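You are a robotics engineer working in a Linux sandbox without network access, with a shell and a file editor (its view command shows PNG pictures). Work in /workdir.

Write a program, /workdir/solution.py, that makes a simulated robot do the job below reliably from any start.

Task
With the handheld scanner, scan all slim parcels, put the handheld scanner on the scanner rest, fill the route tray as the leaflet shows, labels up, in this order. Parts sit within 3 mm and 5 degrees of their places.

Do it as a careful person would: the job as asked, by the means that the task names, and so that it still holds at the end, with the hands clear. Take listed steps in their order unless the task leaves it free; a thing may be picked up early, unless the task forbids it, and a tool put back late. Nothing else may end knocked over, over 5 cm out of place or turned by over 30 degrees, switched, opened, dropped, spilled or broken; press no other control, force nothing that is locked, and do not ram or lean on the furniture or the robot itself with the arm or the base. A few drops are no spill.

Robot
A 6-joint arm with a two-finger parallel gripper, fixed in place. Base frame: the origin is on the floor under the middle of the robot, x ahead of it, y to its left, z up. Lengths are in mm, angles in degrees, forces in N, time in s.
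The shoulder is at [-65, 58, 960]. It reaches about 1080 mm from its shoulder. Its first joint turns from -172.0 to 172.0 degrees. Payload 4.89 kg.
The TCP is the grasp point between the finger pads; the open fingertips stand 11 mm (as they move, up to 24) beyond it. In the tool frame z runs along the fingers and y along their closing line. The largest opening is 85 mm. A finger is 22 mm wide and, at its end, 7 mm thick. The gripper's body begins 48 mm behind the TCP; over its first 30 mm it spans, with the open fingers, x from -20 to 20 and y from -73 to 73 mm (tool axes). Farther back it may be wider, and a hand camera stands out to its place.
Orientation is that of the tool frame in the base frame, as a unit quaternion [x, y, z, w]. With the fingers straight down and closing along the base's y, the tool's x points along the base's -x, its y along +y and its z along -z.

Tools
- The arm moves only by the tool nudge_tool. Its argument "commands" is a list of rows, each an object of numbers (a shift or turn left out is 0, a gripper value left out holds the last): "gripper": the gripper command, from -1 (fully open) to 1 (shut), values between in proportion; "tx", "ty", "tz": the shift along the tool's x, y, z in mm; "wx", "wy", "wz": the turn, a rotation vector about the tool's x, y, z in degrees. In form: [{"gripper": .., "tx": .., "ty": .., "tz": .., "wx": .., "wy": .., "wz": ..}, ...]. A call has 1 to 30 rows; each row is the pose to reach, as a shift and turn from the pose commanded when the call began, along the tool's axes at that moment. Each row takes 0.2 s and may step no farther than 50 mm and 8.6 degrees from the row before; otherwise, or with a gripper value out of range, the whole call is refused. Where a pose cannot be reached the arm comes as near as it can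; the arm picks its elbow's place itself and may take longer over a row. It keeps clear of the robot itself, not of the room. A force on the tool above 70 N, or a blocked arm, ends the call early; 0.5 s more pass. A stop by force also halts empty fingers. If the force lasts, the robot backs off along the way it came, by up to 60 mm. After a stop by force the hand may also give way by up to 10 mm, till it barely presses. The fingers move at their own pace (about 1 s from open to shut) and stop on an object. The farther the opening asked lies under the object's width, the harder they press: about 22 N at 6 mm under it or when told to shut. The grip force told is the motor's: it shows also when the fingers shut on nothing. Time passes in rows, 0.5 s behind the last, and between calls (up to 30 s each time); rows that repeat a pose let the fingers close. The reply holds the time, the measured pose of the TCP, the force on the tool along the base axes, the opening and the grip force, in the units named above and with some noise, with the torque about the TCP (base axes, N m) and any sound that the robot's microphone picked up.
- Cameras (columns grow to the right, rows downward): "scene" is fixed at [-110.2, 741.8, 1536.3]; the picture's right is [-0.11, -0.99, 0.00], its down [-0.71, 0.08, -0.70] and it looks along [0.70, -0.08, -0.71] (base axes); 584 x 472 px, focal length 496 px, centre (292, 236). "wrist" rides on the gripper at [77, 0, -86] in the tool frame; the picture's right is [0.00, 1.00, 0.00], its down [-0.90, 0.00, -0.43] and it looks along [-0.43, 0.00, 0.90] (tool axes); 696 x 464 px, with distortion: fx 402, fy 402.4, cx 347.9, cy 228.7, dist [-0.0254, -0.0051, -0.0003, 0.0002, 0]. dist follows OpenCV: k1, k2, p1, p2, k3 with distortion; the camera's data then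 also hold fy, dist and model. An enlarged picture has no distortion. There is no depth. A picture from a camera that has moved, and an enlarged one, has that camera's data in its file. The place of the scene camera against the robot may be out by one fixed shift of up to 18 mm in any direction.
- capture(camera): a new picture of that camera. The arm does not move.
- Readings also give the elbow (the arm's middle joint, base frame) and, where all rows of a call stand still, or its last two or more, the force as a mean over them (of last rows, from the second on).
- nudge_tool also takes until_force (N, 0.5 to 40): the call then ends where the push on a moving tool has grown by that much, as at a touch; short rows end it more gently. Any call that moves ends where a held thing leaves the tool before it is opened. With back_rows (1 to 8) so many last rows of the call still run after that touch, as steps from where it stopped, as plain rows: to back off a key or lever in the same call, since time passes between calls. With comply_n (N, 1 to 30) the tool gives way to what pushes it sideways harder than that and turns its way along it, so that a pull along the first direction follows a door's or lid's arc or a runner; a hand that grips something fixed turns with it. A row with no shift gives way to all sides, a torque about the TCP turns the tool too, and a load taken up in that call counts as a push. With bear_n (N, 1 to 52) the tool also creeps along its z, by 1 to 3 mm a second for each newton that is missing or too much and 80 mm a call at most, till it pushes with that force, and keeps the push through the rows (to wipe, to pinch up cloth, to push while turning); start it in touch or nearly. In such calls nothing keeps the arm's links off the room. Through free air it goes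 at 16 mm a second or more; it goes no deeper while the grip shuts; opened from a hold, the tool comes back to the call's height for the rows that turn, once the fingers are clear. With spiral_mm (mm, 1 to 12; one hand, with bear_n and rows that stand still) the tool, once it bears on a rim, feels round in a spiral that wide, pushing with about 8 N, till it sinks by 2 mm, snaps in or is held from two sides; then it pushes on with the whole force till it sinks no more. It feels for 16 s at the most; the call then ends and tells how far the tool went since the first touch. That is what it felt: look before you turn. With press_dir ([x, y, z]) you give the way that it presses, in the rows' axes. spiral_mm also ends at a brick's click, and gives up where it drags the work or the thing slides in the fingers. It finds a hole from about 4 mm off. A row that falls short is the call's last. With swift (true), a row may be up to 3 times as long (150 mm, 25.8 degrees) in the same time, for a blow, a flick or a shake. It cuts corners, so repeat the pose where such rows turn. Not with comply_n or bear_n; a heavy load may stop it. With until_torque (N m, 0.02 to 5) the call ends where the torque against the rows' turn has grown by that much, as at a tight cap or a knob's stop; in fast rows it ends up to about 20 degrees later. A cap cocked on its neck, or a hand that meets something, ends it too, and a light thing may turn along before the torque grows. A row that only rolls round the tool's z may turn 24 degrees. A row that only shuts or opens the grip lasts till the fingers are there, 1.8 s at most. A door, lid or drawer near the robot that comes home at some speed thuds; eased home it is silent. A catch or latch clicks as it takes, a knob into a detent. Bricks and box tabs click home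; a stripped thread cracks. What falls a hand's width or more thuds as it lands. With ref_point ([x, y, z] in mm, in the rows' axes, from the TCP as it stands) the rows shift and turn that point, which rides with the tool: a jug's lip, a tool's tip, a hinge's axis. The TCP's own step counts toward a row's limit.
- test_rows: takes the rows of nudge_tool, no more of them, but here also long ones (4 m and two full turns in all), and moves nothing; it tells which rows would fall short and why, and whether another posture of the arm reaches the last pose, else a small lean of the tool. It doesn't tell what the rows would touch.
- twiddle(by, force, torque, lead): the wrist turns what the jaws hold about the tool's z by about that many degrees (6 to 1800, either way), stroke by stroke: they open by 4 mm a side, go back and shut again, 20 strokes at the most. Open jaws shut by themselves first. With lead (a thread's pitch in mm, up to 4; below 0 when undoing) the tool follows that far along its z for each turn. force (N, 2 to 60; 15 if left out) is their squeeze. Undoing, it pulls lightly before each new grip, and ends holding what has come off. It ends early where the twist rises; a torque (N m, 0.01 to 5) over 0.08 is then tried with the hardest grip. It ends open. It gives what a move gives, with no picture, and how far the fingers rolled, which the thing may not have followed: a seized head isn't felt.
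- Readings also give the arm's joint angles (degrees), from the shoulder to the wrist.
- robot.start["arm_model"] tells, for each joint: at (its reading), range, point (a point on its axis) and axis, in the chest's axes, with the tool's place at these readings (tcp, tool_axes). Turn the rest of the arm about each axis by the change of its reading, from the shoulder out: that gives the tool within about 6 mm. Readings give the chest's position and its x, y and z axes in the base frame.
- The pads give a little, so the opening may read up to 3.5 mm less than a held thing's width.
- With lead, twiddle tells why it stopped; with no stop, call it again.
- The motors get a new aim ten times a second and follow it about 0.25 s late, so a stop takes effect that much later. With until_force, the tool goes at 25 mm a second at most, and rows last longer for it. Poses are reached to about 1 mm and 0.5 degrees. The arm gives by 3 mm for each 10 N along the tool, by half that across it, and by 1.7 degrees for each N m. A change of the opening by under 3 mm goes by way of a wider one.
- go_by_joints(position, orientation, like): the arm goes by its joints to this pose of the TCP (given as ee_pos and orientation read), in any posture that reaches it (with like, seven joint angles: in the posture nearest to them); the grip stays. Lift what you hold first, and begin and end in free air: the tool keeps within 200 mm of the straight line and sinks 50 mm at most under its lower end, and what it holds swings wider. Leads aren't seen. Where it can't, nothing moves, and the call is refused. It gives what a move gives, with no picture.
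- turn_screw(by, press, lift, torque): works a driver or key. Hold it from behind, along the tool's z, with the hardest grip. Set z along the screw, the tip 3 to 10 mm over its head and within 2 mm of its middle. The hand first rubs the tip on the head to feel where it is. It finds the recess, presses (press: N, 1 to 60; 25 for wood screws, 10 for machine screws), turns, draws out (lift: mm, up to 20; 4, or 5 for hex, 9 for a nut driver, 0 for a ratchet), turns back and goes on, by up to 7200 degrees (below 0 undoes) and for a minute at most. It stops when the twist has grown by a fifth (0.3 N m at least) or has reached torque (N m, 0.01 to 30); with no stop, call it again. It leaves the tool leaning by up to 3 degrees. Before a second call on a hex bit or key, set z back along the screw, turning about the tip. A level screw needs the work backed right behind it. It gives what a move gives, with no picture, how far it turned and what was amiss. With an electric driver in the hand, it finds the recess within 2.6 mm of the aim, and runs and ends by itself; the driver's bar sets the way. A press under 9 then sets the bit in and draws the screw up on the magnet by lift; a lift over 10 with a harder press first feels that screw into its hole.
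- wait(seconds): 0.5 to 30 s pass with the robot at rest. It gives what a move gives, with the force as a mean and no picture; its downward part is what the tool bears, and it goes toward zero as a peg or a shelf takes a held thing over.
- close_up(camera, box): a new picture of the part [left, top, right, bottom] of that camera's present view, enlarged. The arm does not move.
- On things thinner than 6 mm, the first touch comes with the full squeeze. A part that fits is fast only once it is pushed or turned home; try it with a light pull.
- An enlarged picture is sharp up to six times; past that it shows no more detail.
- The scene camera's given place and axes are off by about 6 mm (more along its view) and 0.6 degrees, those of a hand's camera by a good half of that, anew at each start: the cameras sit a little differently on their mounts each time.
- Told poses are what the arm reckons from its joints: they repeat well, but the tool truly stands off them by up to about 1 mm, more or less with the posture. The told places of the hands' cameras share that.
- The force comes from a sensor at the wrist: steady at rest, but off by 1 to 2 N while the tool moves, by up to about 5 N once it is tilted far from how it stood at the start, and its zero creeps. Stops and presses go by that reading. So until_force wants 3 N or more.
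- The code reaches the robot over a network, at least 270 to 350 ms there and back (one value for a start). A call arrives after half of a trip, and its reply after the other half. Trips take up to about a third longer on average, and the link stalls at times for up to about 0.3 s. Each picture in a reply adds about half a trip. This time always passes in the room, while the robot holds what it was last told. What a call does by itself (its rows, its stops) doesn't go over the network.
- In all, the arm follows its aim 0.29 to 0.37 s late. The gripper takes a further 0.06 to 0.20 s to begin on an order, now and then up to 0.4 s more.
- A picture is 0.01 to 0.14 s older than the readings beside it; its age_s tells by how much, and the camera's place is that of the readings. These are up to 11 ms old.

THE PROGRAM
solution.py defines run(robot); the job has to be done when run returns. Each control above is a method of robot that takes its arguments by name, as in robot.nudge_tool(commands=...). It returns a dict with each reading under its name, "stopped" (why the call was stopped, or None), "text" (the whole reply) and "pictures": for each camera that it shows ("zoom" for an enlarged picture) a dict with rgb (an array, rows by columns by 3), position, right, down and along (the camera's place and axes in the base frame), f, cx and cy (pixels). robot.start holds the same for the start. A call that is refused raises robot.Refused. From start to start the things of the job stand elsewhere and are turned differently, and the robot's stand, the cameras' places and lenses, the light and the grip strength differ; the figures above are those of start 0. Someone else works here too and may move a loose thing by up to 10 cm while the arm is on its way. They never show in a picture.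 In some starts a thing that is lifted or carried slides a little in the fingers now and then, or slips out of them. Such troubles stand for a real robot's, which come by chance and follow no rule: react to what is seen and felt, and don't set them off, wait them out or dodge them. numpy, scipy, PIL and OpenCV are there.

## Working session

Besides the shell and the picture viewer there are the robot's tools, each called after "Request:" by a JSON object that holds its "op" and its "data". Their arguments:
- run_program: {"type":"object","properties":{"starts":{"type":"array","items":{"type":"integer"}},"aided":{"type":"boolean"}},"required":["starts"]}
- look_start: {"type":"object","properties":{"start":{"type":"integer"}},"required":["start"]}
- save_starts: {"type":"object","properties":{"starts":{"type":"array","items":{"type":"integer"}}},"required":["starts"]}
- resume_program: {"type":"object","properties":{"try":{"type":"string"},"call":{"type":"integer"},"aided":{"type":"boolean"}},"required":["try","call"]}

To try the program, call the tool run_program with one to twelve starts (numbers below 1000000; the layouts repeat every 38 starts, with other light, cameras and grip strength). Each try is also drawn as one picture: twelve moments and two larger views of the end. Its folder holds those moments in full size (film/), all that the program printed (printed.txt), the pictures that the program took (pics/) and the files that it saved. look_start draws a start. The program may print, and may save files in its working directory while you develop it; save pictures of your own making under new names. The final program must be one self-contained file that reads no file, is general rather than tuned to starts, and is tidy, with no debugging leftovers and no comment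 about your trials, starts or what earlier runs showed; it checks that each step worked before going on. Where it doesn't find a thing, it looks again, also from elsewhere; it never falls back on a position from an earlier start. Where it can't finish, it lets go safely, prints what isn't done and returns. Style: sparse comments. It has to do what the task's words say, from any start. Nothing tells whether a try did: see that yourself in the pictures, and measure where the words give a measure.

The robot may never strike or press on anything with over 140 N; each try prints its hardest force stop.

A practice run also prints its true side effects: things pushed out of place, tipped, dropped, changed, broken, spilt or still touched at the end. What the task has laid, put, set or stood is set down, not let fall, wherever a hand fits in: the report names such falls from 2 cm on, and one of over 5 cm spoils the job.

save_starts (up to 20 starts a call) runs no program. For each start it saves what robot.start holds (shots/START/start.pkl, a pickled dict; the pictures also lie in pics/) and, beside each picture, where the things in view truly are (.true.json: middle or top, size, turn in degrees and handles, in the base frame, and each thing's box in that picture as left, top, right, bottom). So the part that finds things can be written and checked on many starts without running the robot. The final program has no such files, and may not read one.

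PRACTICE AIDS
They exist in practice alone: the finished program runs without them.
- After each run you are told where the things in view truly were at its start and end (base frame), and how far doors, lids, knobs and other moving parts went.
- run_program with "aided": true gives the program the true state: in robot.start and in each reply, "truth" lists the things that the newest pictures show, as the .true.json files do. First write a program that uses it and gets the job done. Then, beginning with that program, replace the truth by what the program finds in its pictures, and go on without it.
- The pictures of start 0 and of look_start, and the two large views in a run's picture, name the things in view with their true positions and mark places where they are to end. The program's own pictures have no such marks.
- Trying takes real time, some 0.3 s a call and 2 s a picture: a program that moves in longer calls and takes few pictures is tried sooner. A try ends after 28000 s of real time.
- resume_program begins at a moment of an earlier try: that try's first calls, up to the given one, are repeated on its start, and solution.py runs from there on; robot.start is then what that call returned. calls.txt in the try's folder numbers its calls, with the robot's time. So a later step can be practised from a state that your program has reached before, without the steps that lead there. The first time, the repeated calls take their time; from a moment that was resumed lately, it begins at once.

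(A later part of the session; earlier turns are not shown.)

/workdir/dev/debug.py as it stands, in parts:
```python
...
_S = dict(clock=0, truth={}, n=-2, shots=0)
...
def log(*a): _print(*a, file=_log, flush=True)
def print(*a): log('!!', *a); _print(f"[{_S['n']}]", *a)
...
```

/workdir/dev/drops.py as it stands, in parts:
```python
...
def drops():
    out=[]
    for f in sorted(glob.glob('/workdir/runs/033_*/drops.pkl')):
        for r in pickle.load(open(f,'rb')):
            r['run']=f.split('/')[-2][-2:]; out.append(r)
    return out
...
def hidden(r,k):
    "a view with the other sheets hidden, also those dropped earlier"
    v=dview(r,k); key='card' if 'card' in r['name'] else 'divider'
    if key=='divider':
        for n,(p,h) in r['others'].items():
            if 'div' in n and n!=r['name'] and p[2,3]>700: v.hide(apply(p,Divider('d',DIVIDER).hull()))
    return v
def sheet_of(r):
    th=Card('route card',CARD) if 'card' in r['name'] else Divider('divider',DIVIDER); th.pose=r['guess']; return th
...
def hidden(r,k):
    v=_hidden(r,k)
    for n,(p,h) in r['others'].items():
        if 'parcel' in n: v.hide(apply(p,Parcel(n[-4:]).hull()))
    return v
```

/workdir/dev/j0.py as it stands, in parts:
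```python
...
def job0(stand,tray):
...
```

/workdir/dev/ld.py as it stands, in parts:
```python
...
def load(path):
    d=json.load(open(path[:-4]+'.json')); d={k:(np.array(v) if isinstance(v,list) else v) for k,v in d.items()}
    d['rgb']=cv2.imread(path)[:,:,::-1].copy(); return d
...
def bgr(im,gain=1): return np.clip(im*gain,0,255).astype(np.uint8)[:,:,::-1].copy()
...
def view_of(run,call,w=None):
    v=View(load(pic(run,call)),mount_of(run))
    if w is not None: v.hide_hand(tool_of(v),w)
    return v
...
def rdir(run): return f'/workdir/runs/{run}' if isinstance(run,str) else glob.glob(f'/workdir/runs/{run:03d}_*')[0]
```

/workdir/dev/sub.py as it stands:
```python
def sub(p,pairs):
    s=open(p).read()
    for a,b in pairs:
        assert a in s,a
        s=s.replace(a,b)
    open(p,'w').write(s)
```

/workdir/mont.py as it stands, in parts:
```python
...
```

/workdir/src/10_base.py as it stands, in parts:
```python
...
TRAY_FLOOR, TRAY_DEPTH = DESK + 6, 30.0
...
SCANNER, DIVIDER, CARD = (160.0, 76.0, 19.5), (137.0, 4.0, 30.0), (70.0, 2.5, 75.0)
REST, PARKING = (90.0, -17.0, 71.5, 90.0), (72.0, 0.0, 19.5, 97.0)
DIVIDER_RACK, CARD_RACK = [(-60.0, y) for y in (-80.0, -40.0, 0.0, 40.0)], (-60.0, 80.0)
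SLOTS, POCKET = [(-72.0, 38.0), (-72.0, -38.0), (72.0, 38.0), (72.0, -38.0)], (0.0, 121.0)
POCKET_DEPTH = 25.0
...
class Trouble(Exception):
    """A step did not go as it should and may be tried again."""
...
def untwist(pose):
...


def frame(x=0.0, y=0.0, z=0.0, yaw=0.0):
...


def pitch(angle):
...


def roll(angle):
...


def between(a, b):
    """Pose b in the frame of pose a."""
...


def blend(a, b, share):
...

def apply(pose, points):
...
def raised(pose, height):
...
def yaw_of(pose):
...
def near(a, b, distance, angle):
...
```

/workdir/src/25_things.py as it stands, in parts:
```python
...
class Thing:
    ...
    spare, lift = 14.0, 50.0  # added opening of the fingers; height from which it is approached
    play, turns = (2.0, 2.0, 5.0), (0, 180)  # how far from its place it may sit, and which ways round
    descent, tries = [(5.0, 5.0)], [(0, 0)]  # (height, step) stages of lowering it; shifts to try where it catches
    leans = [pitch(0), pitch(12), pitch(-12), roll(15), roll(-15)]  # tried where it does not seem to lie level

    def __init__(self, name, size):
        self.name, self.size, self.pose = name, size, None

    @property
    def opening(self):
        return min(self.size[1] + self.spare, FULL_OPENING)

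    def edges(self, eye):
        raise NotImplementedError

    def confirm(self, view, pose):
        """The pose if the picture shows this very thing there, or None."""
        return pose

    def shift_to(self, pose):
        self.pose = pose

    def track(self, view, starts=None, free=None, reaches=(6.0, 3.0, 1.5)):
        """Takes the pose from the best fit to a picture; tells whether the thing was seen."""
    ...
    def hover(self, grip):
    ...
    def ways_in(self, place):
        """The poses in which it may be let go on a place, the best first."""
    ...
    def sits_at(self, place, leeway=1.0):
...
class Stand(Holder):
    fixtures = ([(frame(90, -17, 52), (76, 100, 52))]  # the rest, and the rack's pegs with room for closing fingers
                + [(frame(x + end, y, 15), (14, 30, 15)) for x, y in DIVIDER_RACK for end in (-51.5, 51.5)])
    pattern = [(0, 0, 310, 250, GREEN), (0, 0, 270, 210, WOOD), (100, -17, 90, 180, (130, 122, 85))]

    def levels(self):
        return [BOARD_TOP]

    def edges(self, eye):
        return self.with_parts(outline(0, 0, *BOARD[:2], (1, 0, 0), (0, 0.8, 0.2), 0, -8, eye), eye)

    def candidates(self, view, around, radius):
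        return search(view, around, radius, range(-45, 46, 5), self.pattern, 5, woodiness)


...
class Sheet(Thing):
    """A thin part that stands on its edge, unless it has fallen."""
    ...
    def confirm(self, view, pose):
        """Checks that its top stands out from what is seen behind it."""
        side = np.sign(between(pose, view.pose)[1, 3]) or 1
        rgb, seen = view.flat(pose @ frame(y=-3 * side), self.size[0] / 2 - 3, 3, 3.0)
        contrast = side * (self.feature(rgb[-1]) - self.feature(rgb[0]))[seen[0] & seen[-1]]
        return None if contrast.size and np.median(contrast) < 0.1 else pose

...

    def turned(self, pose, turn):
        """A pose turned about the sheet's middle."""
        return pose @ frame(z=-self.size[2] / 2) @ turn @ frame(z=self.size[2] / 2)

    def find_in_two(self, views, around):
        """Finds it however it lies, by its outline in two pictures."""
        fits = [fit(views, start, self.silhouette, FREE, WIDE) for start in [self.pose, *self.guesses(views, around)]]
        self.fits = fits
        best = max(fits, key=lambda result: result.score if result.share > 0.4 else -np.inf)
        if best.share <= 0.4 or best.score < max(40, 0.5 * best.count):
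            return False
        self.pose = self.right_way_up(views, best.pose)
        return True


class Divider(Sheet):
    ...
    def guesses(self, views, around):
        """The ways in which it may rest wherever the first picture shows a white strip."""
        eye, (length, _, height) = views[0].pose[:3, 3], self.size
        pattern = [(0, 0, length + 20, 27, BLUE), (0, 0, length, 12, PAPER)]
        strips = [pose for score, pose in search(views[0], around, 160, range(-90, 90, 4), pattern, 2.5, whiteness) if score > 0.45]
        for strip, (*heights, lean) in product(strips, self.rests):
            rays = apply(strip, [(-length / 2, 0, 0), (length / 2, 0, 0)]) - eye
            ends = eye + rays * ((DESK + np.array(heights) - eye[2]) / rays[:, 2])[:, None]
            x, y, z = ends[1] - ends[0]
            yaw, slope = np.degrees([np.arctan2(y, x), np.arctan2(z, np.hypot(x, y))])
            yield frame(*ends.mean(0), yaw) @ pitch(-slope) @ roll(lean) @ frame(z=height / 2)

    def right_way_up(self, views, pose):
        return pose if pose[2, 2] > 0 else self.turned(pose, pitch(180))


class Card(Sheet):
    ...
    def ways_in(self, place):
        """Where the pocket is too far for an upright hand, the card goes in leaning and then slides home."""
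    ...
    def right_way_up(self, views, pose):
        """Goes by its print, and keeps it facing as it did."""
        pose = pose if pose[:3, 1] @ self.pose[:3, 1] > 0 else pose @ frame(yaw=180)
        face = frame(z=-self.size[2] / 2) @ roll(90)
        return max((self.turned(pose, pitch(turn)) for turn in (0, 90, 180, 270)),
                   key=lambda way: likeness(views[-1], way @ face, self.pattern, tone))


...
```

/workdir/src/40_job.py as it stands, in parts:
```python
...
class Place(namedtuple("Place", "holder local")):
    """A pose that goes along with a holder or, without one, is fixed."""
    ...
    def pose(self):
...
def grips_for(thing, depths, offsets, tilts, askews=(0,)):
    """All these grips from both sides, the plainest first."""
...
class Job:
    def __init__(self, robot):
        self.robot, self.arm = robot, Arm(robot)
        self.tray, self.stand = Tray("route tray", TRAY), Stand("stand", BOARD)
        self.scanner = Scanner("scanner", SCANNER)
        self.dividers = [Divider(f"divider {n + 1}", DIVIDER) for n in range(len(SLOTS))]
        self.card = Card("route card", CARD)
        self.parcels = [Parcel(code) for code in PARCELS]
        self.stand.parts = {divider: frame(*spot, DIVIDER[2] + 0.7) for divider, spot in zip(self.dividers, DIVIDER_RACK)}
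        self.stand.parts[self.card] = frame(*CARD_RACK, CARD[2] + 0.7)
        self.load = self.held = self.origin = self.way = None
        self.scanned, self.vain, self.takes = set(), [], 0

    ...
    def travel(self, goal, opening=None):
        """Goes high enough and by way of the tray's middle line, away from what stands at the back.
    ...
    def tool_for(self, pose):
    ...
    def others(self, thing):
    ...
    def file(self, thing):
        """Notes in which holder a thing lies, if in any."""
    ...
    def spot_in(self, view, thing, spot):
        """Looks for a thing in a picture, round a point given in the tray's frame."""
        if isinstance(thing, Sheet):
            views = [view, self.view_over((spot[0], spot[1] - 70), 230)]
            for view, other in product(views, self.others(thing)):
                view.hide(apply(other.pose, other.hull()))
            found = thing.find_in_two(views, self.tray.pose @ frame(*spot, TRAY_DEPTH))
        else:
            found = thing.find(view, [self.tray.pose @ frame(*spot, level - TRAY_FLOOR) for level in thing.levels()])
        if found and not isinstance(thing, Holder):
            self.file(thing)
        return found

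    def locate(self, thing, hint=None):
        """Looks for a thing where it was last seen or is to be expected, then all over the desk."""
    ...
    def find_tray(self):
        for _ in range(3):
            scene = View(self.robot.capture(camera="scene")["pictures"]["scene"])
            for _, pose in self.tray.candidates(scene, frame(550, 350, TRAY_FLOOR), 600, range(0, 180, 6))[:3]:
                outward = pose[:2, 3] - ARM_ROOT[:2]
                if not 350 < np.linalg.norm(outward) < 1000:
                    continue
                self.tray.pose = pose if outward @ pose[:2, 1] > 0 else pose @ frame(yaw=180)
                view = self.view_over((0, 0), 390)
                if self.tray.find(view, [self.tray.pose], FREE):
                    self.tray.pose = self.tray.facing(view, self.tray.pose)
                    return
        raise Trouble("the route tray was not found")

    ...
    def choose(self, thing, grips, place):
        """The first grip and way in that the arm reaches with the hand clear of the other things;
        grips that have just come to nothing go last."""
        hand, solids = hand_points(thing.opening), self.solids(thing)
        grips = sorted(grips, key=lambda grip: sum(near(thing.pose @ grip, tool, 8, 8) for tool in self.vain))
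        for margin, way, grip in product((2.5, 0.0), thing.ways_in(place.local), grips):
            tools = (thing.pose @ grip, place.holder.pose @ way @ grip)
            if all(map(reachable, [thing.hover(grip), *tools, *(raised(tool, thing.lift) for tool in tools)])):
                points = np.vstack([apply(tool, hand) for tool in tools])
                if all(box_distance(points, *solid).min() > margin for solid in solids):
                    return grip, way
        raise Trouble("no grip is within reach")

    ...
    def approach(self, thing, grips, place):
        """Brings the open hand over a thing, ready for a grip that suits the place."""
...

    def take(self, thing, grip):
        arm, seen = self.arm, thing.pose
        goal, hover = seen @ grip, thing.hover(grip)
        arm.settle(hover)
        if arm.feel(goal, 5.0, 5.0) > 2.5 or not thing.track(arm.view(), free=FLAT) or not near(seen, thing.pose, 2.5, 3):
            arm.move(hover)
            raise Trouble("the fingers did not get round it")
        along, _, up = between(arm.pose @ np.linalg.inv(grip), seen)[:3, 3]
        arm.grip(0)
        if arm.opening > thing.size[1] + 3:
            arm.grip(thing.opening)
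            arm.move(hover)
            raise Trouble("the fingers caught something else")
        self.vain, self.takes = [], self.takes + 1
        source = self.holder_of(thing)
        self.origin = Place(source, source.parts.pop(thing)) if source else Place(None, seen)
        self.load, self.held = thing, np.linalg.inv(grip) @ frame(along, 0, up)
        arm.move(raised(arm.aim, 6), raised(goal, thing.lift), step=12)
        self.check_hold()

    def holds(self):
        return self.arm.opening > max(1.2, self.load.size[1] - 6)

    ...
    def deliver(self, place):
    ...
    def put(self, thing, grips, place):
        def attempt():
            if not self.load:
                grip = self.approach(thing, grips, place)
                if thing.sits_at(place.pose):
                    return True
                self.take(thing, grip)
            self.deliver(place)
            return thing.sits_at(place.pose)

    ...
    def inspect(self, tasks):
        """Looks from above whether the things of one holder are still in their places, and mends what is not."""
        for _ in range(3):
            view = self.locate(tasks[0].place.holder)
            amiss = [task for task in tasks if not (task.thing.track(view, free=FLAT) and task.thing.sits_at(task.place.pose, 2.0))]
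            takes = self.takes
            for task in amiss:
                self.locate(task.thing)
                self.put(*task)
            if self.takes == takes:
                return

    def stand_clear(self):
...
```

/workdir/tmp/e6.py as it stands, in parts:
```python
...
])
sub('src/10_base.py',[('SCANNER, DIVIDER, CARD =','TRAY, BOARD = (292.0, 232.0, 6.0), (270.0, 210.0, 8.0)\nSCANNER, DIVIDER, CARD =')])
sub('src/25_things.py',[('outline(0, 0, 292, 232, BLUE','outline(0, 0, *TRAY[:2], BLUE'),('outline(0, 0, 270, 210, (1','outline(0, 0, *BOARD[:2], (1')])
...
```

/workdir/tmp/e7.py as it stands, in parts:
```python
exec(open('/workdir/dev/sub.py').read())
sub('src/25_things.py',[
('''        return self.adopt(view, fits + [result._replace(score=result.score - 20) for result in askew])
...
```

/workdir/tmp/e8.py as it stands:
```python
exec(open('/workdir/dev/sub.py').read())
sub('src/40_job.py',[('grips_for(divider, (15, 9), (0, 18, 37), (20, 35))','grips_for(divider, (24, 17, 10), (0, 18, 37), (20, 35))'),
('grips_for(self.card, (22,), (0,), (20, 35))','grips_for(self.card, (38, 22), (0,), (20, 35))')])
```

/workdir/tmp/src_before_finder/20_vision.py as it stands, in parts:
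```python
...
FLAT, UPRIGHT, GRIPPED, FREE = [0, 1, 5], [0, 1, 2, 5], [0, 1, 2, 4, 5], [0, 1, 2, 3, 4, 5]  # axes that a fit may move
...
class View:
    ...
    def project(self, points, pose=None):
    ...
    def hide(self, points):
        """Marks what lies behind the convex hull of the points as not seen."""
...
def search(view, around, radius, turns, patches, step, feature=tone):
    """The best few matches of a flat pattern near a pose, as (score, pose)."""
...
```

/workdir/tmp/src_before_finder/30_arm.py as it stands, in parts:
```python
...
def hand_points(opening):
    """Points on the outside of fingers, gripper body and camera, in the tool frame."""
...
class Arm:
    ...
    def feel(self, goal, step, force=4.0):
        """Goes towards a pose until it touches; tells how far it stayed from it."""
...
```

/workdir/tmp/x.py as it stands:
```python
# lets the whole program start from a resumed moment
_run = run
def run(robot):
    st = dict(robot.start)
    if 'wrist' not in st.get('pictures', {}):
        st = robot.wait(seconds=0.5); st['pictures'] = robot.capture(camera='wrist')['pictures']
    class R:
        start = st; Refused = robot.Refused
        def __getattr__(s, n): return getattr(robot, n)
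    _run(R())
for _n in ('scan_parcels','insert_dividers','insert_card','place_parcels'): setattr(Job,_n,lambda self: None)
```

```bash
cd /workdir && cat > tmp/e.py <<'E'
exec(open('/workdir/dev/sub.py').read())
sub('src/25_things.py',[
("view.flat(pose @ frame(y=-3 * side), self.size[0] / 2 - 3, 3, 3.0)","view.flat(pose @ frame(y=-side * (self.size[1] / 2 + 1)), self.size[0] / 2 - 3, 3, 3.0)"),
("        self.pose = self.right_way_up(views, best.pose)\n","        self.orient(views, best.pose)\n"),
("@ pitch(-slope) @ roll(lean) @ frame(z=height / 2)","@ pitch(-slope) @ roll(lean + 90 * self.flat) @ frame(z=height / 2)"),
('''    def right_way_up(self, views, pose):
        return pose if pose[2, 2] > 0 else self.turned(pose, pitch(180))
''','''    def orient(self, views, pose):
        """Its frame goes to whichever face is up."""
        self.pose = pose
        if abs(pose[2, 1]) > abs(pose[2, 2]):
            self.reframe()
        if self.pose[2, 2] < 0:
            self.pose = self.turned(self.pose, pitch(180))

    def reframe(self):
        length, width, height = self.size
        self.pose = self.pose @ frame(z=-height / 2) @ roll(90) @ frame(z=width / 2)
        self.size = (length, height, width)

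    def tip_up(self, pivot, angle):
        """From lying flat, takes the pose that it will have once its front edge is raised about a pivot's x axis."""
        level = self.pose if self.pose[:3, 1] @ pivot[:3, 1] > 0 else self.pose @ frame(yaw=180)
        self.pose = pivot @ roll(-angle) @ between(pivot, level)
        self.reframe()
'''),
('''    def right_way_up(self, views, pose):
''','''    def orient(self, views, pose):
'''),
('''        return max((self.turned(pose, pitch(turn)) for turn in (0, 90, 180, 270)),
                   key=''','''        self.pose = max((self.turned(pose, pitch(turn)) for turn in (0, 90, 180, 270)),
                        key='''),
('''    def edges(self, eye):
        raise NotImplementedError
''','''    @property
    def flat(self):
        return self.size[2] < self.size[1] / 5

    def edges(self, eye):
        raise NotImplementedError
'''),
("    def turned(self, pose, turn):","    def turned(self, pose, turn):"),
])
sub('src/40_job.py',[
('''            for view, other in product(views, self.others(thing)):
                view.hide(''','''            for each, other in product(views, self.others(thing)):
                each.hide('''),
('''        for _ in range(3):
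            view = self.locate(tasks[0].place.holder)
''','''        for _ in range(2):
            view = self.locate(tasks[0].place.holder)
'''),
('''            takes = self.takes
''','''            if not amiss:
                return
'''),
('''            if self.takes == takes:
                return
''',''),
("self.scanned, self.vain, self.takes = set(), [], 0","self.scanned, self.vain = set(), []"),
("        self.vain, self.takes = [], self.takes + 1\n","        self.vain.clear()\n"),
('''    def take(self, thing, grip):
''','''    def take(self, thing, grip, by_sight=True):
'''),
('''        if arm.feel(goal, 5.0, 5.0) > 2.5 or not thing.track(arm.view(), free=FLAT) or not near(seen, thing.pose, 2.5, 3):
''','''        arrived = arm.feel(goal, 5.0, 5.0) <= 2.5
        if not arrived or by_sight and not (thing.track(arm.view(), free=FLAT) and near(seen, thing.pose, 2.5, 3)):
'''),
('''    def holds(self):''','''    def scoop_up(self, divider, place):
        """A divider that lies flat is laid on the rack's first pegs, where a finger gets under it and tips it up."""
        x, y = DIVIDER_RACK[0]
        pegs = Place(self.stand, frame(x, y - 2, PEG[2] + DIVIDER[1]))
        by_its_width = grips_for(divider, (9, 4, 2.5), (0, -20, 20, -40, 40, -55, 55), (0, 20))
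        self.take(divider, self.approach(divider, by_its_width, pegs))
        self.deliver(pegs)
        if not divider.sits_at(pegs.pose):
            raise Trouble("it does not lie on the pegs")
        divider.tip_up(self.stand.pose @ frame(x, y + PEG[1] / 2, PEG[2]), 30)
        self.file(divider)
        grip, self.way = self.choose(divider, grips_for(divider, (12,), (0,), (0, 10, 20)), place)
        self.travel(divider.hover(grip), 32)
        self.take(divider, grip, by_sight=False)

    def holds(self):'''),
('''        def attempt():
            if not self.load:
''','''        def attempt():
            if thing.flat:
                self.scoop_up(thing, place)
            if not self.load:
'''),
])
sub('src/10_base.py',[("DIVIDER_RACK, CARD_RACK =","PEG = (14.0, 13.0, 15.0)\nDIVIDER_RACK, CARD_RACK =")])
sub('src/25_things.py',[("(frame(x + end, y, 15), (14, 30, 15))","(frame(x + end, y, PEG[2]), np.add(PEG, (0, 17, 0)))")])
E
python3 tmp/e.py; cat > tmp/c.py <<'E'
exec(open('/workdir/dev/drops.py').read())
exec(open('/workdir/dev/j0.py').read().split('\n',1)[1])
for i,r in enumerate(R):
    t=r['truth']; V=[hidden(r,k) for k in (0,1)]; T=r['tray']; x,y=between(T,r['guess'])[:2,3]
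    th=sheet_of(r); th.find_in_two(V,T@frame(x,min(y,35),30))
    if np.linalg.norm(apply(th.pose,[0,0,-th.size[2]/2])-t['centre'])>5: continue
    j=job0(r['stand'],T); j.vain=[]
    for o in j.dividers+[j.card,j.scanner]: o.pose=r['others'][o.name][0] if o.name!=r['name'] else frame()
    if 'card' in r['name']:
        g=grips_for(th, (38, 22), (0,), (20, 35))+grips_for(th, (22,), (-15, 15), (45,)); pl=Place(j.tray, frame(*POCKET, TRAY_DEPTH - POCKET_DEPTH + CARD[2]))
    elif th.flat:
        g=grips_for(th, (9, 4, 2.5), (0, -20, 20, -40, 40, -55, 55), (0, 20)); pl=Place(j.stand, frame(-60,-82,19))
    else:
        g=grips_for(th, (15, 9), (0, -27, 27, -37, 37), (20, 35)); pl=Place(j.tray, frame(*SLOTS[int(r['name'][-1])-1], DIVIDER[2]))
    try:
        gr,w=j.choose(th,g,pl); res=f"grip {[k for k,q in enumerate(g) if q is gr][0]}/{len(g)}"
        if th.flat:
            th.pose=pl.pose; th.tip_up(j.stand.pose@frame(-60,-73.5,15),30)
            gr,w=j.choose(th,grips_for(th,(12,),(0,),(0,10,20)),Place(j.tray, frame(*SLOTS[int(r['name'][-1])-1], DIVIDER[2]))); res+=f" scoop {between(j.stand.pose,th.pose@gr)[:3,2:].T.round(1).tolist()}"
    except Trouble as e: res=str(e)
    print(i,r['name'],int(t['tilt']),res)
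E
python3 tmp/c.py
```

```text
0 divider 1 19 grip 0/40
1 divider 2 16 grip 0/40
3 route card 90 no grip is within reach
4 divider 1 12 grip 0/40
5 divider 4 90 grip 0/84 scoop [[0.0, 0.9, -0.5], [-60.0, -103.6, 34.7]]
6 route card 90 grip 3/12
7 divider 2 91 grip 0/84 scoop [[0.0, 0.9, -0.5], [-60.0, -103.6, 34.7]]
8 divider 3 0 grip 0/40
9 route card 90 no grip is within reach
10 divider 2 14 grip 0/40
12 divider 2 15 grip 0/40
14 route card 90 no grip is within reach
15 divider 1 16 grip 0/40
16 divider 2 13 grip 0/40
18 divider 4 24 grip 0/40
19 route card 2 grip 0/12
20 divider 2 0 grip 0/40
21 divider 4 12 grip 0/40
23 divider 1 91 grip 0/84 scoop [[0.0, 0.9, -0.5], [-60.0, -103.6, 34.7]]
24 divider 2 14 grip 0/40
25 divider 3 89 grip 0/84 scoop [[-0.0, 0.9, -0.5], [-60.0, -103.6, 34.7]]
27 route card 90 grip 2/12
28 divider 1 17 grip 0/40
30 route card 27 grip 0/12
31 divider 1 18 grip 0/40
32 divider 3 13 grip 0/40
34 divider 1 0 grip 1/40
35 divider 2 13 grip 0/40
38 divider 1 13 grip 0/40
39 divider 2 18 grip 0/40
40 route card 81 no grip is within reach
```

```bash
cd /workdir && cat > tmp/e.py <<'E'
exec(open('/workdir/dev/sub.py').read())
sub('src/40_job.py',[
('''        grips that have just come to nothing go last."""
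        hand, solids = hand_points(thing.opening), self.solids(thing)
        grips = sorted(grips, key=lambda grip: sum(near(thing.pose @ grip, tool, 8, 8) for tool in self.vain))
        for margin, way, grip in product((2.5, 0.0), thing.ways_in(place.local), grips):
            tools = (thing.pose @ grip, place.holder.pose @ way @ grip)
            if all(map(reachable, [thing.hover(grip), *tools, *(raised(tool, thing.lift) for tool in tools)])):
''','''        grips that have just come to nothing, or that would lay the hand low, go last."""
        def drawbacks(grip):
            tool = thing.pose @ grip
            return sum(near(tool, other, 8, 8) for other in self.vain) + (tool[2, 2] > -0.65)

        hand, solids = hand_points(thing.opening), self.solids(thing)
        for margin, way, grip in product((2.5, 0.0), thing.ways_in(place.local), sorted(grips, key=drawbacks)):
            tools = [thing.pose @ grip, place.holder.pose @ way @ grip]
            tools += [raised(tool, thing.lift) for tool in tools] + [thing.hover(grip)]
            if all(map(reachable, tools)):
'''),
])
E
python3 tmp/e.py
cat > dev/x_drop2.py <<'E'
# lets things fall part of the way along the carry; the program's own recovery follows
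import pickle
Job.scan_parcels = lambda self: None
Job.return_scanner = lambda self: None
Job.check_scanner = lambda self: None
if not CHANCE.get(Parcel): Job.place_parcels = lambda self: None
def drop(self, place, rng):
    arm, th = self.arm, self.load
    goal = raised(self.tool_for(place.pose), th.lift)
    def cut(goals, step, **o):
        poses, start = [], arm.aim
        for g in goals:
            turn = np.linalg.norm(untwist(between(start, g))[3:])
            count = int(np.ceil(max(np.linalg.norm(g[:3, 3] - start[:3, 3]) / step, turn / 7, 1e-3)))
            poses += [blend(start, g, (k + 1) / count) for k in range(count)]; start = g
        n = int(rng.integers(3, max(4, min(len(poses) - 1, 24))))
        rows = [dict(zip(("tx", "ty", "tz", "wx", "wy", "wz"), untwist(between(arm.aim, p)).tolist())) for p in poses[:n + 2]]
        rows[n]['gripper'] = 1 - 2 * min(th.size[1] + 14, 85) / 85
        arm.take(arm.robot.nudge_tool(commands=rows)); arm.aim = arm.pose
        arm.take(arm.robot.wait(seconds=1.0))
        log(f'  DROP {th.name} row {n}/{len(poses)}')
        raise Trouble('DROPPED')
    arm.follow = cut
    try: self.travel(goal)
    finally: del arm.follow
_carry = Job.carry_over
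_rng = None
_done = set()
def carry_over(self, place):
    global _rng
    if _rng is None: _rng = np.random.default_rng(int(self.tray.pose[0, 3] * 1000))
    if self.load.name not in _done:
        _done.add(self.load.name)
        if _rng.random() < CHANCE.get(type(self.load), 0): drop(self, place, _rng)
    return _carry(self, place)
Job.carry_over = carry_over
ATTEMPTS = 5
E
cat >> dev/debug.py <<'E'
_two = Sheet.find_in_two
def find_in_two(self, views, around):
    _S['fits'] = []; ok = _two(self, views, around)
    b = max((r for _, r in _S['fits']), key=lambda r: r.score if r.share > .4 else -1e9)
    log(f"    [{_S['n']}] two {self.name} {ok} share={b.share:.2f} n={b.count} score={b.score} mid {apply(self.pose, [0, 0, -self.size[2] / 2])} yaw {yaw_of(self.pose):.0f} up {self.pose[2, :3]} flat {self.flat}")
    return ok
Sheet.find_in_two = find_in_two
E
sed -i '/self.fits = fits/d' src/25_things.py
(echo "CHANCE = {Divider: 0.5, Card: 1.0}"; cat dev/x_drop2.py) > tmp/x.py; ./build.sh dev tmp/x.py
```

```text
1446 solution.py
```

Request:
{"op": "run_program", "data": {"starts": [38,39,40,42,46,47], "aided": true}}

```text
start 38: the program ran to its end; ended at 420 s after 194 calls; force stops 0; side effects: none; picture: runs/034_start38/film.png
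truly, at the start (base frame, mm): handheld scanner middle [883.0, 237.0, 820.0], turned -42.0 degrees; scanner rest top [883.0, 237.0, 810.0], turned -42.0 degrees; slim parcel middle [386.0, 708.0, 783.0], turned -46.0 degrees; slim parcel middle [415.0, 936.0, 780.0], turned -51.0 degrees; slim parcel middle [450.0, 765.0, 785.0], turned 129.0 degrees; slim parcel middle [285.0, 822.0, 781.0], turned -52.0 degrees; slim parcel middle [515.0, 821.0, 782.0], turned -47.0 degrees; slim parcel middle [350.0, 879.0, 784.0], turned 134.0 degrees; white divider middle [729.0, 291.0, 774.0], turned -42.0 degrees; white divider middle [756.0, 320.0, 774.0], turned -42.0 degrees; white divider middle [783.0, 350.0, 774.0], turned -42.0 degrees; white divider middle [810.0, 380.0, 774.0], turned -42.0 degrees; orange route card middle [836.0, 410.0, 796.0], turned -42.0 degrees; grey inbound tray middle [400.0, 822.0, 756.0], turned -49.0 degrees
truly, at the end (base frame, mm): handheld scanner middle [883.0, 237.0, 820.0], turned -42.0 degrees; slim parcel middle [386.0, 708.0, 783.0], turned -46.0 degrees; slim parcel middle [415.0, 936.0, 780.0], turned -51.0 degrees; slim parcel middle [450.0, 765.0, 785.0], turned 129.0 degrees; slim parcel middle [285.0, 822.0, 781.0], turned -52.0 degrees; slim parcel middle [515.0, 821.0, 782.0], turned -47.0 degrees; slim parcel middle [350.0, 879.0, 784.0], turned 134.0 degrees; white divider middle [607.0, 659.0, 771.0], turned -49.0 degrees; white divider middle [550.0, 608.0, 771.0], turned -49.0 degrees; white divider middle [702.0, 550.0, 771.0], turned -49.0 degrees; white divider middle [644.0, 500.0, 771.0], turned -49.0 degrees; orange route card middle [689.0, 507.0, 757.0], turned 41.0 degrees; blue route tray middle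 [630.0, 583.0, 768.0], turned -49.0 degrees; left scan key middle [863.0, 270.0, 820.0], slid to -0.0 (shut 0.0, open 1.0); wooden parts stand middle [827.0, 310.0, 780.0], turned -42.0 degrees; long parcel middle [915.0, 585.0, 787.0], turned -7.0 degrees
truly, parts that move: front scan key slides from 0 (shut) to 1 (open) mm: -0 at the start, -0 to -0 on the way, -0 at the end; left scan key slides from 0 (shut) to 1 (open) mm: -0 at the start, -0 to -0 on the way, -0 at the end
[33] divider 1: DROPPED
[76] divider 2: DROPPED
[169] route card: DROPPED
[175] route card: no grip is within reach
[181] route card: no grip is within reach
[187] route card: no grip is within reach
[193] route card: no grip is within reach
[193] Stopped: the route card could not be put in its place. Not done: insert the route card; put the parcels in the tray; check that the scanner is still on its rest.

start 39: the program ran to its end; ended at 397 s after 179 calls; force stops 0; side effects: none; picture: runs/034_start39/film.png
truly, at the start (base frame, mm): handheld scanner middle [805.0, 125.0, 820.0], turned -50.0 degrees; scanner rest top [805.0, 125.0, 810.0], turned -50.0 degrees; slim parcel middle [350.0, 602.0, 783.0], turned -46.0 degrees; slim parcel middle [379.0, 830.0, 780.0], turned -51.0 degrees; slim parcel middle [415.0, 659.0, 785.0], turned 129.0 degrees; slim parcel middle [250.0, 716.0, 781.0], turned -52.0 degrees; slim parcel middle [479.0, 715.0, 782.0], turned -47.0 degrees; slim parcel middle [314.0, 773.0, 784.0], turned 134.0 degrees; white divider middle [660.0, 200.0, 774.0], turned -50.0 degrees; white divider middle [691.0, 225.0, 774.0], turned -50.0 degrees; white divider middle [721.0, 251.0, 774.0], turned -50.0 degrees; white divider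 middle [752.0, 277.0, 774.0], turned -50.0 degrees; orange route card middle [782.0, 302.0, 796.0], turned -50.0 degrees; blue route tray middle [594.0, 477.0, 768.0], turned -49.0 degrees; grey inbound tray middle [365.0, 716.0, 756.0], turned -49.0 degrees
truly, at the end (base frame, mm): handheld scanner middle [804.0, 125.0, 820.0], turned -50.0 degrees; scanner rest top [804.0, 125.0, 810.0], turned -50.0 degrees; slim parcel middle [350.0, 602.0, 783.0], turned -46.0 degrees; slim parcel middle [379.0, 830.0, 780.0], turned -51.0 degrees; slim parcel middle [415.0, 659.0, 785.0], turned 129.0 degrees; slim parcel middle [250.0, 716.0, 781.0], turned -52.0 degrees; slim parcel middle [479.0, 715.0, 782.0], turned -47.0 degrees; slim parcel middle [314.0, 773.0, 784.0], turned 134.0 degrees; white divider middle [572.0, 552.0, 771.0], turned -48.0 degrees; white divider middle [514.0, 502.0, 771.0], turned -48.0 degrees; white divider middle [667.0, 444.0, 771.0], turned -49.0 degrees; white divider middle [608.0, 395.0, 771.0], turned -49.0 degrees; orange route card middle [626.0, 439.0, 773.0], turned -49.0 degrees; blue route tray middle [594.0, 477.0, 768.0], turned -49.0 degrees; wooden parts stand middle [759.0, 205.0, 780.0], turned -50.0 degrees; front scan key middle [759.0, 86.0, 829.0], slid to -0.0 (shut 0.0, open 1.0)
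truly, parts that move: front scan key slides from 0 (shut) to 1 (open) mm: -0 at the start, -0 to -0 on the way, -0 at the end; right scan key slides from 0 (shut) to 1 (open) mm: -0 at the start, -0 to -0 on the way, -0 at the end; left scan key slides from 0 (shut) to 1 (open) mm: -0 at the start, -0 to -0 on the way, -0 at the end
[33] divider 1: DROPPED
[154] route card: DROPPED
[160] route card: no grip is within reach
[166] route card: no grip is within reach
[172] route card: no grip is within reach
[178] route card: no grip is within reach
[178] Stopped: the route card could not be put in its place. Not done: insert the route card; put the parcels in the tray; check that the scanner is still on its rest.

start 40: the program ran to its end; ended at 486 s after 225 calls; force stops 0; side effects: none; picture: runs/034_start40/film.png
truly, at the start (base frame, mm): handheld scanner middle [889.0, 64.0, 820.0], turned -47.0 degrees; scanner rest top [889.0, 65.0, 810.0], turned -47.0 degrees; slim parcel middle [386.0, 567.0, 783.0], turned -46.0 degrees; slim parcel middle [414.0, 794.0, 780.0], turned -51.0 degrees; slim parcel middle [450.0, 623.0, 785.0], turned 129.0 degrees; slim parcel middle [285.0, 681.0, 781.0], turned -52.0 degrees; slim parcel middle [515.0, 680.0, 782.0], turned -47.0 degrees; slim parcel middle [350.0, 737.0, 784.0], turned 134.0 degrees; white divider middle [740.0, 130.0, 774.0], turned -47.0 degrees; white divider middle [769.0, 158.0, 774.0], turned -47.0 degrees; white divider middle [798.0, 185.0, 774.0], turned -47.0 degrees; white divider middle [827.0, 213.0, 774.0], turned -47.0 degrees; orange route card middle [856.0, 240.0, 796.0], turned -47.0 degrees; front scan key middle [846.0, 24.0, 829.0], slid to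 -0.0 (shut 0.0, open 1.0)
truly, at the end (base frame, mm): handheld scanner middle [891.0, 67.0, 820.0], turned -48.0 degrees; scanner rest top [891.0, 67.0, 810.0], turned -48.0 degrees; slim parcel middle [386.0, 567.0, 783.0], turned -46.0 degrees; slim parcel middle [414.0, 794.0, 780.0], turned -51.0 degrees; slim parcel middle [450.0, 623.0, 785.0], turned 129.0 degrees; slim parcel middle [285.0, 681.0, 781.0], turned -52.0 degrees; slim parcel middle [515.0, 680.0, 782.0], turned -47.0 degrees; slim parcel middle [350.0, 737.0, 784.0], turned 134.0 degrees; white divider middle [607.0, 518.0, 771.0], turned -49.0 degrees; white divider middle [550.0, 468.0, 771.0], turned -49.0 degrees; white divider middle [702.0, 410.0, 771.0], turned -49.0 degrees; white divider middle [645.0, 359.0, 771.0], turned 131.0 degrees; orange route card middle [821.0, 161.0, 771.0], turned -47.0 degrees; front scan key middle [847.0, 27.0, 829.0], slid to -0.0 (shut 0.0, open 1.0); left scan key middle [874.0, 103.0, 820.0], slid to -0.0 (shut 0.0, open 1.0); wooden parts stand middle [843.0, 145.0, 780.0], turned -48.0 degrees
truly, parts that move: front scan key slides from 0 (shut) to 1 (open) mm: -0 at the start, -0 to -0 on the way, -0 at the end; left scan key slides from 0 (shut) to 1 (open) mm: -0 at the start, -0 to -0 on the way, -0 at the end
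[34] divider 1: DROPPED
[123] divider 4: DROPPED
[186] route card: the fingers did not get round it
[206] route card: DROPPED
[212] route card: no grip is within reach
[218] route card: no grip is within reach
[224] route card: no grip is within reach
[224] Stopped: the route card could not be put in its place. Not done: insert the route card; put the parcels in the tray; check that the scanner is still on its rest.

start 42: the program ran to its end; ended at 472 s after 222 calls; force stops 0; side effects: none; picture: runs/034_start42/film.png
truly, at the start (base frame, mm): handheld scanner middle [860.0, 146.0, 820.0], turned -47.0 degrees; scanner rest top [860.0, 146.0, 810.0], turned -47.0 degrees; slim parcel middle [386.0, 637.0, 783.0], turned -46.0 degrees; slim parcel middle [415.0, 865.0, 780.0], turned -51.0 degrees; slim parcel middle [450.0, 694.0, 785.0], turned 129.0 degrees; slim parcel middle [285.0, 751.0, 781.0], turned -52.0 degrees; slim parcel middle [515.0, 751.0, 782.0], turned -47.0 degrees; slim parcel middle [350.0, 808.0, 784.0], turned 134.0 degrees; white divider middle [711.0, 212.0, 774.0], turned -47.0 degrees; white divider middle [740.0, 240.0, 774.0], turned -47.0 degrees; white divider middle [770.0, 267.0, 774.0], turned -47.0 degrees; white divider middle [799.0, 294.0, 774.0], turned -47.0 degrees; orange route card middle [828.0, 322.0, 796.0], turned -47.0 degrees; front scan key middle [817.0, 105.0, 829.0], slid to -0.0 (shut 0.0, open 1.0); left scan key middle [843.0, 181.0, 820.0], slid to -0.0 (shut 0.0, open 1.0)
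truly, at the end (base frame, mm): handheld scanner middle [860.0, 146.0, 820.0], turned -47.0 degrees; scanner rest top [860.0, 146.0, 810.0], turned -47.0 degrees; slim parcel middle [386.0, 637.0, 783.0], turned -46.0 degrees; slim parcel middle [415.0, 865.0, 780.0], turned -51.0 degrees; slim parcel middle [450.0, 694.0, 785.0], turned 129.0 degrees; slim parcel middle [285.0, 751.0, 781.0], turned -52.0 degrees; slim parcel middle [515.0, 751.0, 782.0], turned -47.0 degrees; slim parcel middle [350.0, 808.0, 784.0], turned 134.0 degrees; white divider middle [607.0, 588.0, 771.0], turned -49.0 degrees; white divider middle [550.0, 538.0, 771.0], turned -49.0 degrees; white divider middle [702.0, 479.0, 771.0], turned -48.0 degrees; white divider middle [747.0, 321.0, 768.0], turned -50.0 degrees; orange route card middle [828.0, 322.0, 796.0], turned -47.0 degrees; wooden parts stand middle [810.0, 223.0, 780.0], turned -47.0 degrees; blue route tray middle [630.0, 512.0, 768.0], turned -49.0 degrees; long parcel middle [915.0, 515.0, 787.0], turned -7.0 degrees
truly, parts that move: front scan key slides from 0 (shut) to 1 (open) mm: -0 at the start, -0 to -0 on the way, -0 at the end; left scan key slides from 0 (shut) to 1 (open) mm: -0 at the start, -0 to -0 on the way, -0 at the end
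[57] divider 2: DROPPED
[125] divider 4: DROPPED
[152] divider 4: no grip is within reach
[178] divider 4: the fingers did not get round it
[205] divider 4: the fingers did not get round it
[221] divider 4: the fingers did not get round it
[221] Stopped: the divider 4 could not be put in its place. Not done: insert the dividers; insert the route card; put the parcels in the tray; check that the scanner is still on its rest.

start 46: the program ran to its end; ended at 420 s after 185 calls; force stops 0; side effects: none; picture: runs/034_start46/film.png
truly, at the start (base frame, mm): handheld scanner middle [853.0, 126.0, 820.0], turned -54.0 degrees; scanner rest top [853.0, 127.0, 810.0], turned -54.0 degrees; slim parcel middle [350.0, 672.0, 783.0], turned -46.0 degrees; slim parcel middle [379.0, 900.0, 780.0], turned -51.0 degrees; slim parcel middle [415.0, 729.0, 785.0], turned 129.0 degrees; slim parcel middle [250.0, 787.0, 781.0], turned -52.0 degrees; slim parcel middle [480.0, 786.0, 782.0], turned -47.0 degrees; slim parcel middle [315.0, 843.0, 784.0], turned 134.0 degrees; white divider middle [713.0, 210.0, 774.0], turned -54.0 degrees; white divider middle [745.0, 234.0, 774.0], turned -54.0 degrees; white divider middle [778.0, 258.0, 774.0], turned -54.0 degrees; white divider middle [810.0, 281.0, 774.0], turned -54.0 degrees; orange route card middle [842.0, 305.0, 796.0], turned -54.0 degrees; blue route tray middle [594.0, 547.0, 768.0], turned -49.0 degrees; grey inbound tray middle [365.0, 786.0, 756.0], turned -49.0 degrees
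truly, at the end (base frame, mm): handheld scanner middle [853.0, 126.0, 820.0], turned -54.0 degrees; scanner rest top [853.0, 127.0, 810.0], turned -54.0 degrees; slim parcel middle [350.0, 672.0, 783.0], turned -46.0 degrees; slim parcel middle [379.0, 900.0, 780.0], turned -51.0 degrees; slim parcel middle [415.0, 729.0, 785.0], turned 129.0 degrees; slim parcel middle [250.0, 787.0, 781.0], turned -52.0 degrees; slim parcel middle [480.0, 786.0, 782.0], turned -47.0 degrees; slim parcel middle [315.0, 843.0, 784.0], turned 134.0 degrees; white divider middle [572.0, 623.0, 771.0], turned -49.0 degrees; white divider middle [515.0, 573.0, 771.0], turned -49.0 degrees; white divider middle [667.0, 515.0, 771.0], turned -49.0 degrees; white divider middle [610.0, 464.0, 771.0], turned -49.0 degrees; orange route card middle [693.0, 365.0, 751.0], turned -47.0 degrees; front scan key middle [805.0, 91.0, 829.0], slid to -0.0 (shut 0.0, open 1.0); left scan key middle [840.0, 163.0, 820.0], slid to -0.0 (shut 0.0, open 1.0); wooden parts stand middle [813.0, 209.0, 780.0], turned -54.0 degrees
truly, parts that move: front scan key slides from 0 (shut) to 1 (open) mm: -0 at the start, -0 to -0 on the way, -0 at the end; left scan key slides from 0 (shut) to 1 (open) mm: -0 at the start, -0 to -0 on the way, -0 at the end
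[55] divider 2: DROPPED
[98] divider 3: DROPPED
[166] route card: DROPPED
[172] route card: no grip is within reach
[176] route card: no grip is within reach
[180] route card: no grip is within reach
[184] route card: no grip is within reach
[184] Stopped: the route card could not be put in its place. Not done: insert the route card; put the parcels in the tray; check that the scanner is still on its rest.

start 47: the program ran to its end; ended at 478 s after 219 calls; force stops 0; side effects: none; picture: runs/034_start47/film.png
truly, at the start (base frame, mm): handheld scanner middle [798.0, 184.0, 820.0], turned -51.0 degrees; scanner rest top [798.0, 185.0, 810.0], turned -51.0 degrees; slim parcel middle [350.0, 672.0, 783.0], turned -46.0 degrees; slim parcel middle [379.0, 900.0, 780.0], turned -51.0 degrees; slim parcel middle [415.0, 729.0, 785.0], turned 129.0 degrees; slim parcel middle [250.0, 787.0, 781.0], turned -52.0 degrees; slim parcel middle [480.0, 786.0, 782.0], turned -47.0 degrees; slim parcel middle [315.0, 843.0, 784.0], turned 134.0 degrees; white divider middle [654.0, 262.0, 774.0], turned -51.0 degrees; white divider middle [686.0, 287.0, 774.0], turned -51.0 degrees; white divider middle [717.0, 312.0, 774.0], turned -51.0 degrees; white divider middle [748.0, 337.0, 774.0], turned -51.0 degrees; orange route card middle [779.0, 362.0, 796.0], turned -51.0 degrees; front scan key middle [752.0, 147.0, 829.0], slid to -0.0 (shut 0.0, open 1.0); right scan key middle [830.0, 163.0, 820.0], slid to -0.0 (shut 0.0, open 1.0)
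truly, at the end (base frame, mm): handheld scanner middle [798.0, 184.0, 820.0], turned -51.0 degrees; scanner rest top [798.0, 185.0, 810.0], turned -51.0 degrees; slim parcel middle [350.0, 672.0, 783.0], turned -46.0 degrees; slim parcel middle [379.0, 900.0, 780.0], turned -51.0 degrees; slim parcel middle [415.0, 729.0, 785.0], turned 129.0 degrees; slim parcel middle [250.0, 787.0, 781.0], turned -52.0 degrees; slim parcel middle [480.0, 786.0, 782.0], turned -47.0 degrees; slim parcel middle [315.0, 843.0, 784.0], turned 134.0 degrees; white divider middle [571.0, 624.0, 771.0], turned -49.0 degrees; white divider middle [515.0, 574.0, 771.0], turned -49.0 degrees; white divider middle [667.0, 516.0, 771.0], turned -49.0 degrees; white divider middle [609.0, 465.0, 771.0], turned -49.0 degrees; orange route card middle [637.0, 496.0, 791.0], turned -142.0 degrees; blue route tray middle [594.0, 547.0, 768.0], turned -49.0 degrees; wooden parts stand middle [754.0, 265.0, 780.0], turned -51.0 degrees; long parcel middle [880.0, 550.0, 787.0], turned -7.0 degrees
truly, parts that move: front scan key slides from 0 (shut) to 1 (open) mm: -0 at the start, -0 to -0 on the way, -0 at the end; right scan key slides from 0 (shut) to 1 (open) mm: -0 at the start, -0 to -0 on the way, -0 at the end; left scan key slides from 0 (shut) to 1 (open) mm: -0 at the start, -0 to -0 on the way, -0 at the end
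[54] divider 2: DROPPED
[120] divider 4: DROPPED
[160] route card: DROPPED
[166] route card: no grip is within reach
[172] route card: no grip is within reach
[178] route card: no grip is within reach
[218] route card: it is not where it was seen
[218] Stopped: the route card could not be put in its place. Not done: insert the route card; put the parcels in the tray; check that the scanner is still on its rest.
```

```bash
cd /workdir && for s in 38 39 40 42 46 47; do echo == $s; grep -E "two |DROP|!!" runs/034_start$s/log.txt | sed 's/  */ /g' | awk '!s[substr($0,8,40)]++' | cut -c1-150 | head -12; done; cat > tmp/c.py <<'E'
exec(open('/workdir/dev/ld.py').read())
import re
ims=[]
for s in (38,39,40,42,46,47):
    run=f'034_start{s}'; L=[l for l in open(rdir(run)+'/log.txt') if ' two ' in l]
    L=[l for l in L if 'card' in l] or L[-1:]
    n=int(re.search(r'\[(\d+)\]',L[0])[1]); mid=np.array(re.search(r'mid \[(.*?)\]',L[0])[1].split(),float)
    caps=[int(l.split()[0]) for l in open(rdir(run)+'/calls.txt') if 'capture' in l]
    c=max(k for k in caps if k<=n)
    v=view_of(run,c); u=v.project(mid).astype(int); im=np.pad(bgr(v.rgb),((150,150),(150,150),(0,0)))
    ims.append(cv2.resize(im[u[1]+30:u[1]+270,u[0]+30:u[0]+270],None,fx=1.6,fy=1.6))
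cv2.imwrite('tmp/m.png',np.vstack([np.hstack(ims[:3]),np.hstack(ims[3:])]))
E
python3 tmp/c.py
```

```text
== 38
 DROP divider 1 row 12/18
!! divider 1: DROPPED
 [39] two divider 1 True share=1.00 n=198 score=198 mid [632.8 526.64 790.3 ] yaw -47 up [-0.29 0.01 0.96] flat False
 DROP divider 2 row 7/15
!! divider 2: DROPPED
 [82] two divider 2 True share=0.96 n=205 score=198 mid [643.71 474.4 788.68] yaw -43 up [ 0.26 -0.02 0.97] flat False
 DROP route card row 13/18
!! route card: DROPPED
 [175] two route card True share=0.52 n=89 score=76 mid [701.03 515.45 754.44] yaw -60 up [-0.1 0.99 -0.02] flat False
!! route card: no grip is within reach
 [181] two route card True share=0.50 n=83 score=82 mid [696.22 512.47 756.55] yaw -13 up [-0.06 1. 0.04] flat False
 [187] two route card True share=0.50 n=80 score=78 mid [696.81 512.67 756.86] yaw -7 up [-0.04 1. 0.04] flat False
== 39
 DROP divider 1 row 14/16
!! divider 1: DROPPED
 [40] two divider 1 True share=0.90 n=203 score=194 mid [550.16 531.9 770.95] yaw -47 up [-0. 0.01 1. ] flat False
 DROP route card row 12/19
!! route card: DROPPED
 [160] two route card True share=0.71 n=128 score=72 mid [624.52 433.71 762.99] yaw -47 up [-0.03 0.8 -0.6 ] flat False
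!! route card: no grip is within reach
 [166] two route card True share=0.66 n=117 score=68 mid [629.19 439.03 756.24] yaw -45 up [-0.07 0.85 -0.52] flat False
 [172] two route card True share=0.67 n=116 score=58 mid [627.85 438.32 758.59] yaw -47 up [-0.05 0.84 -0.54] flat False
 [178] two route card True share=0.64 n=116 score=69 mid [629.8 438.99 754.72] yaw -46 up [-0.05 0.84 -0.54] flat False
!! Stopped: the route card could not be put in its place. Not done: insert the route card; put the parcels in the tray; check that the scanner is stil
== 40
 DROP divider 1 row 12/18
!! divider 1: DROPPED
 [40] two divider 1 True share=0.99 n=199 score=197 mid [641.01 374.69 788.75] yaw -49 up [-0.25 0.02 0.97] flat False
 DROP divider 4 row 5/11
!! divider 4: DROPPED
 [129] two divider 4 True share=0.97 n=192 score=186 mid [762.42 262.9 766.73] yaw 127 up [-0.13 -0.46 0.88] flat True
!! route card: the fingers did not get round it
 [193] two route card True share=0.86 n=96 score=81 mid [857.71 241.77 797.14] yaw -46 up [-0. 0.08 1. ] flat False
 DROP route card row 4/21
!! route card: DROPPED
 [212] two route card True share=0.99 n=183 score=182 mid [821.05 161.24 769.62] yaw 40 up [0.3 0.95 0.01] flat False
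!! route card: no grip is within reach
== 42
 DROP divider 2 row 5/15
!! divider 2: DROPPED
 [63] two divider 2 True share=0.97 n=167 score=166 mid [699.17 307. 789.17] yaw -45 up [-0.22 0.03 0.97] flat False
 DROP divider 4 row 4/11
!! divider 4: DROPPED
 [131] two divider 4 True share=0.63 n=145 score=80 mid [755.91 327.46 759.19] yaw -50 up [-0.02 -0.03 1. ] flat False
 [141] two divider 4 True share=0.96 n=129 score=124 mid [747.11 319.8 768.94] yaw 130 up [-0.03 -0.31 0.95] flat True
 [152] two divider 4 True share=0.97 n=170 score=166 mid [747.23 319.31 768.85] yaw 130 up [-0. -0.6 0.8] flat True
!! divider 4: no grip is within reach
 [158] two divider 4 True share=0.97 n=171 score=166 mid [747.14 319.11 769.46] yaw 130 up [ 0. -0.32 0.95] flat True
!! divider 4: the fingers did not get round it
 [185] two divider 4 True share=0.96 n=170 score=164 mid [747.05 319.11 769.24] yaw 130 up [-0. -0.35 0.94] flat True
== 46
 DROP divider 2 row 15/17
!! divider 2: DROPPED
 [61] two divider 2 True share=0.90 n=203 score=194 mid [515.32 570.4 785.54] yaw -50 up [0.22 0.01 0.97] flat False
 DROP divider 3 row 7/14
!! divider 3: DROPPED
 [104] two divider 3 True share=0.98 n=211 score=210 mid [705.71 377.36 783.73] yaw -52 up [-0.3 0. 0.95] flat False
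 DROP route card row 10/21
!! route card: DROPPED
 [172] two route card True share=0.96 n=180 score=176 mid [693.92 364.86 750.02] yaw -63 up [-0.01 1. 0.02] flat False
!! route card: no grip is within reach
 [176] two route card True share=0.98 n=182 score=180 mid [694.27 365.59 749.87] yaw -49 up [-0. 1. 0.03] flat False
 [180] two route card True share=0.99 n=183 score=182 mid [693.72 365.36 750.66] yaw -55 up [-0. 1. 0.03] flat False
== 47
 DROP divider 2 row 3/15
!! divider 2: DROPPED
 [60] two divider 2 True share=0.98 n=175 score=174 mid [673.68 308.6 786.08] yaw -50 up [-0.18 0.02 0.98] flat False
 DROP divider 4 row 6/11
!! divider 4: DROPPED
 [126] two divider 4 True share=1.00 n=191 score=191 mid [691.96 381.38 790.18] yaw -47 up [-0.26 0.03 0.97] flat False
 DROP route card row 8/18
!! route card: DROPPED
 [166] two route card True share=0.68 n=120 score=61 mid [648.33 499.1 764.54] yaw -50 up [ 0.74 0.67 -0.04] flat False
!! route card: no grip is within reach
 [172] two route card True share=0.75 n=113 score=71 mid [655.69 512.57 736.28] yaw -55 up [0.64 0.77 0.07] flat False
 [178] two route card True share=0.60 n=105 score=55 mid [656.04 511.89 734.47] yaw -53 up [0.67 0.74 0.04] flat False
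```

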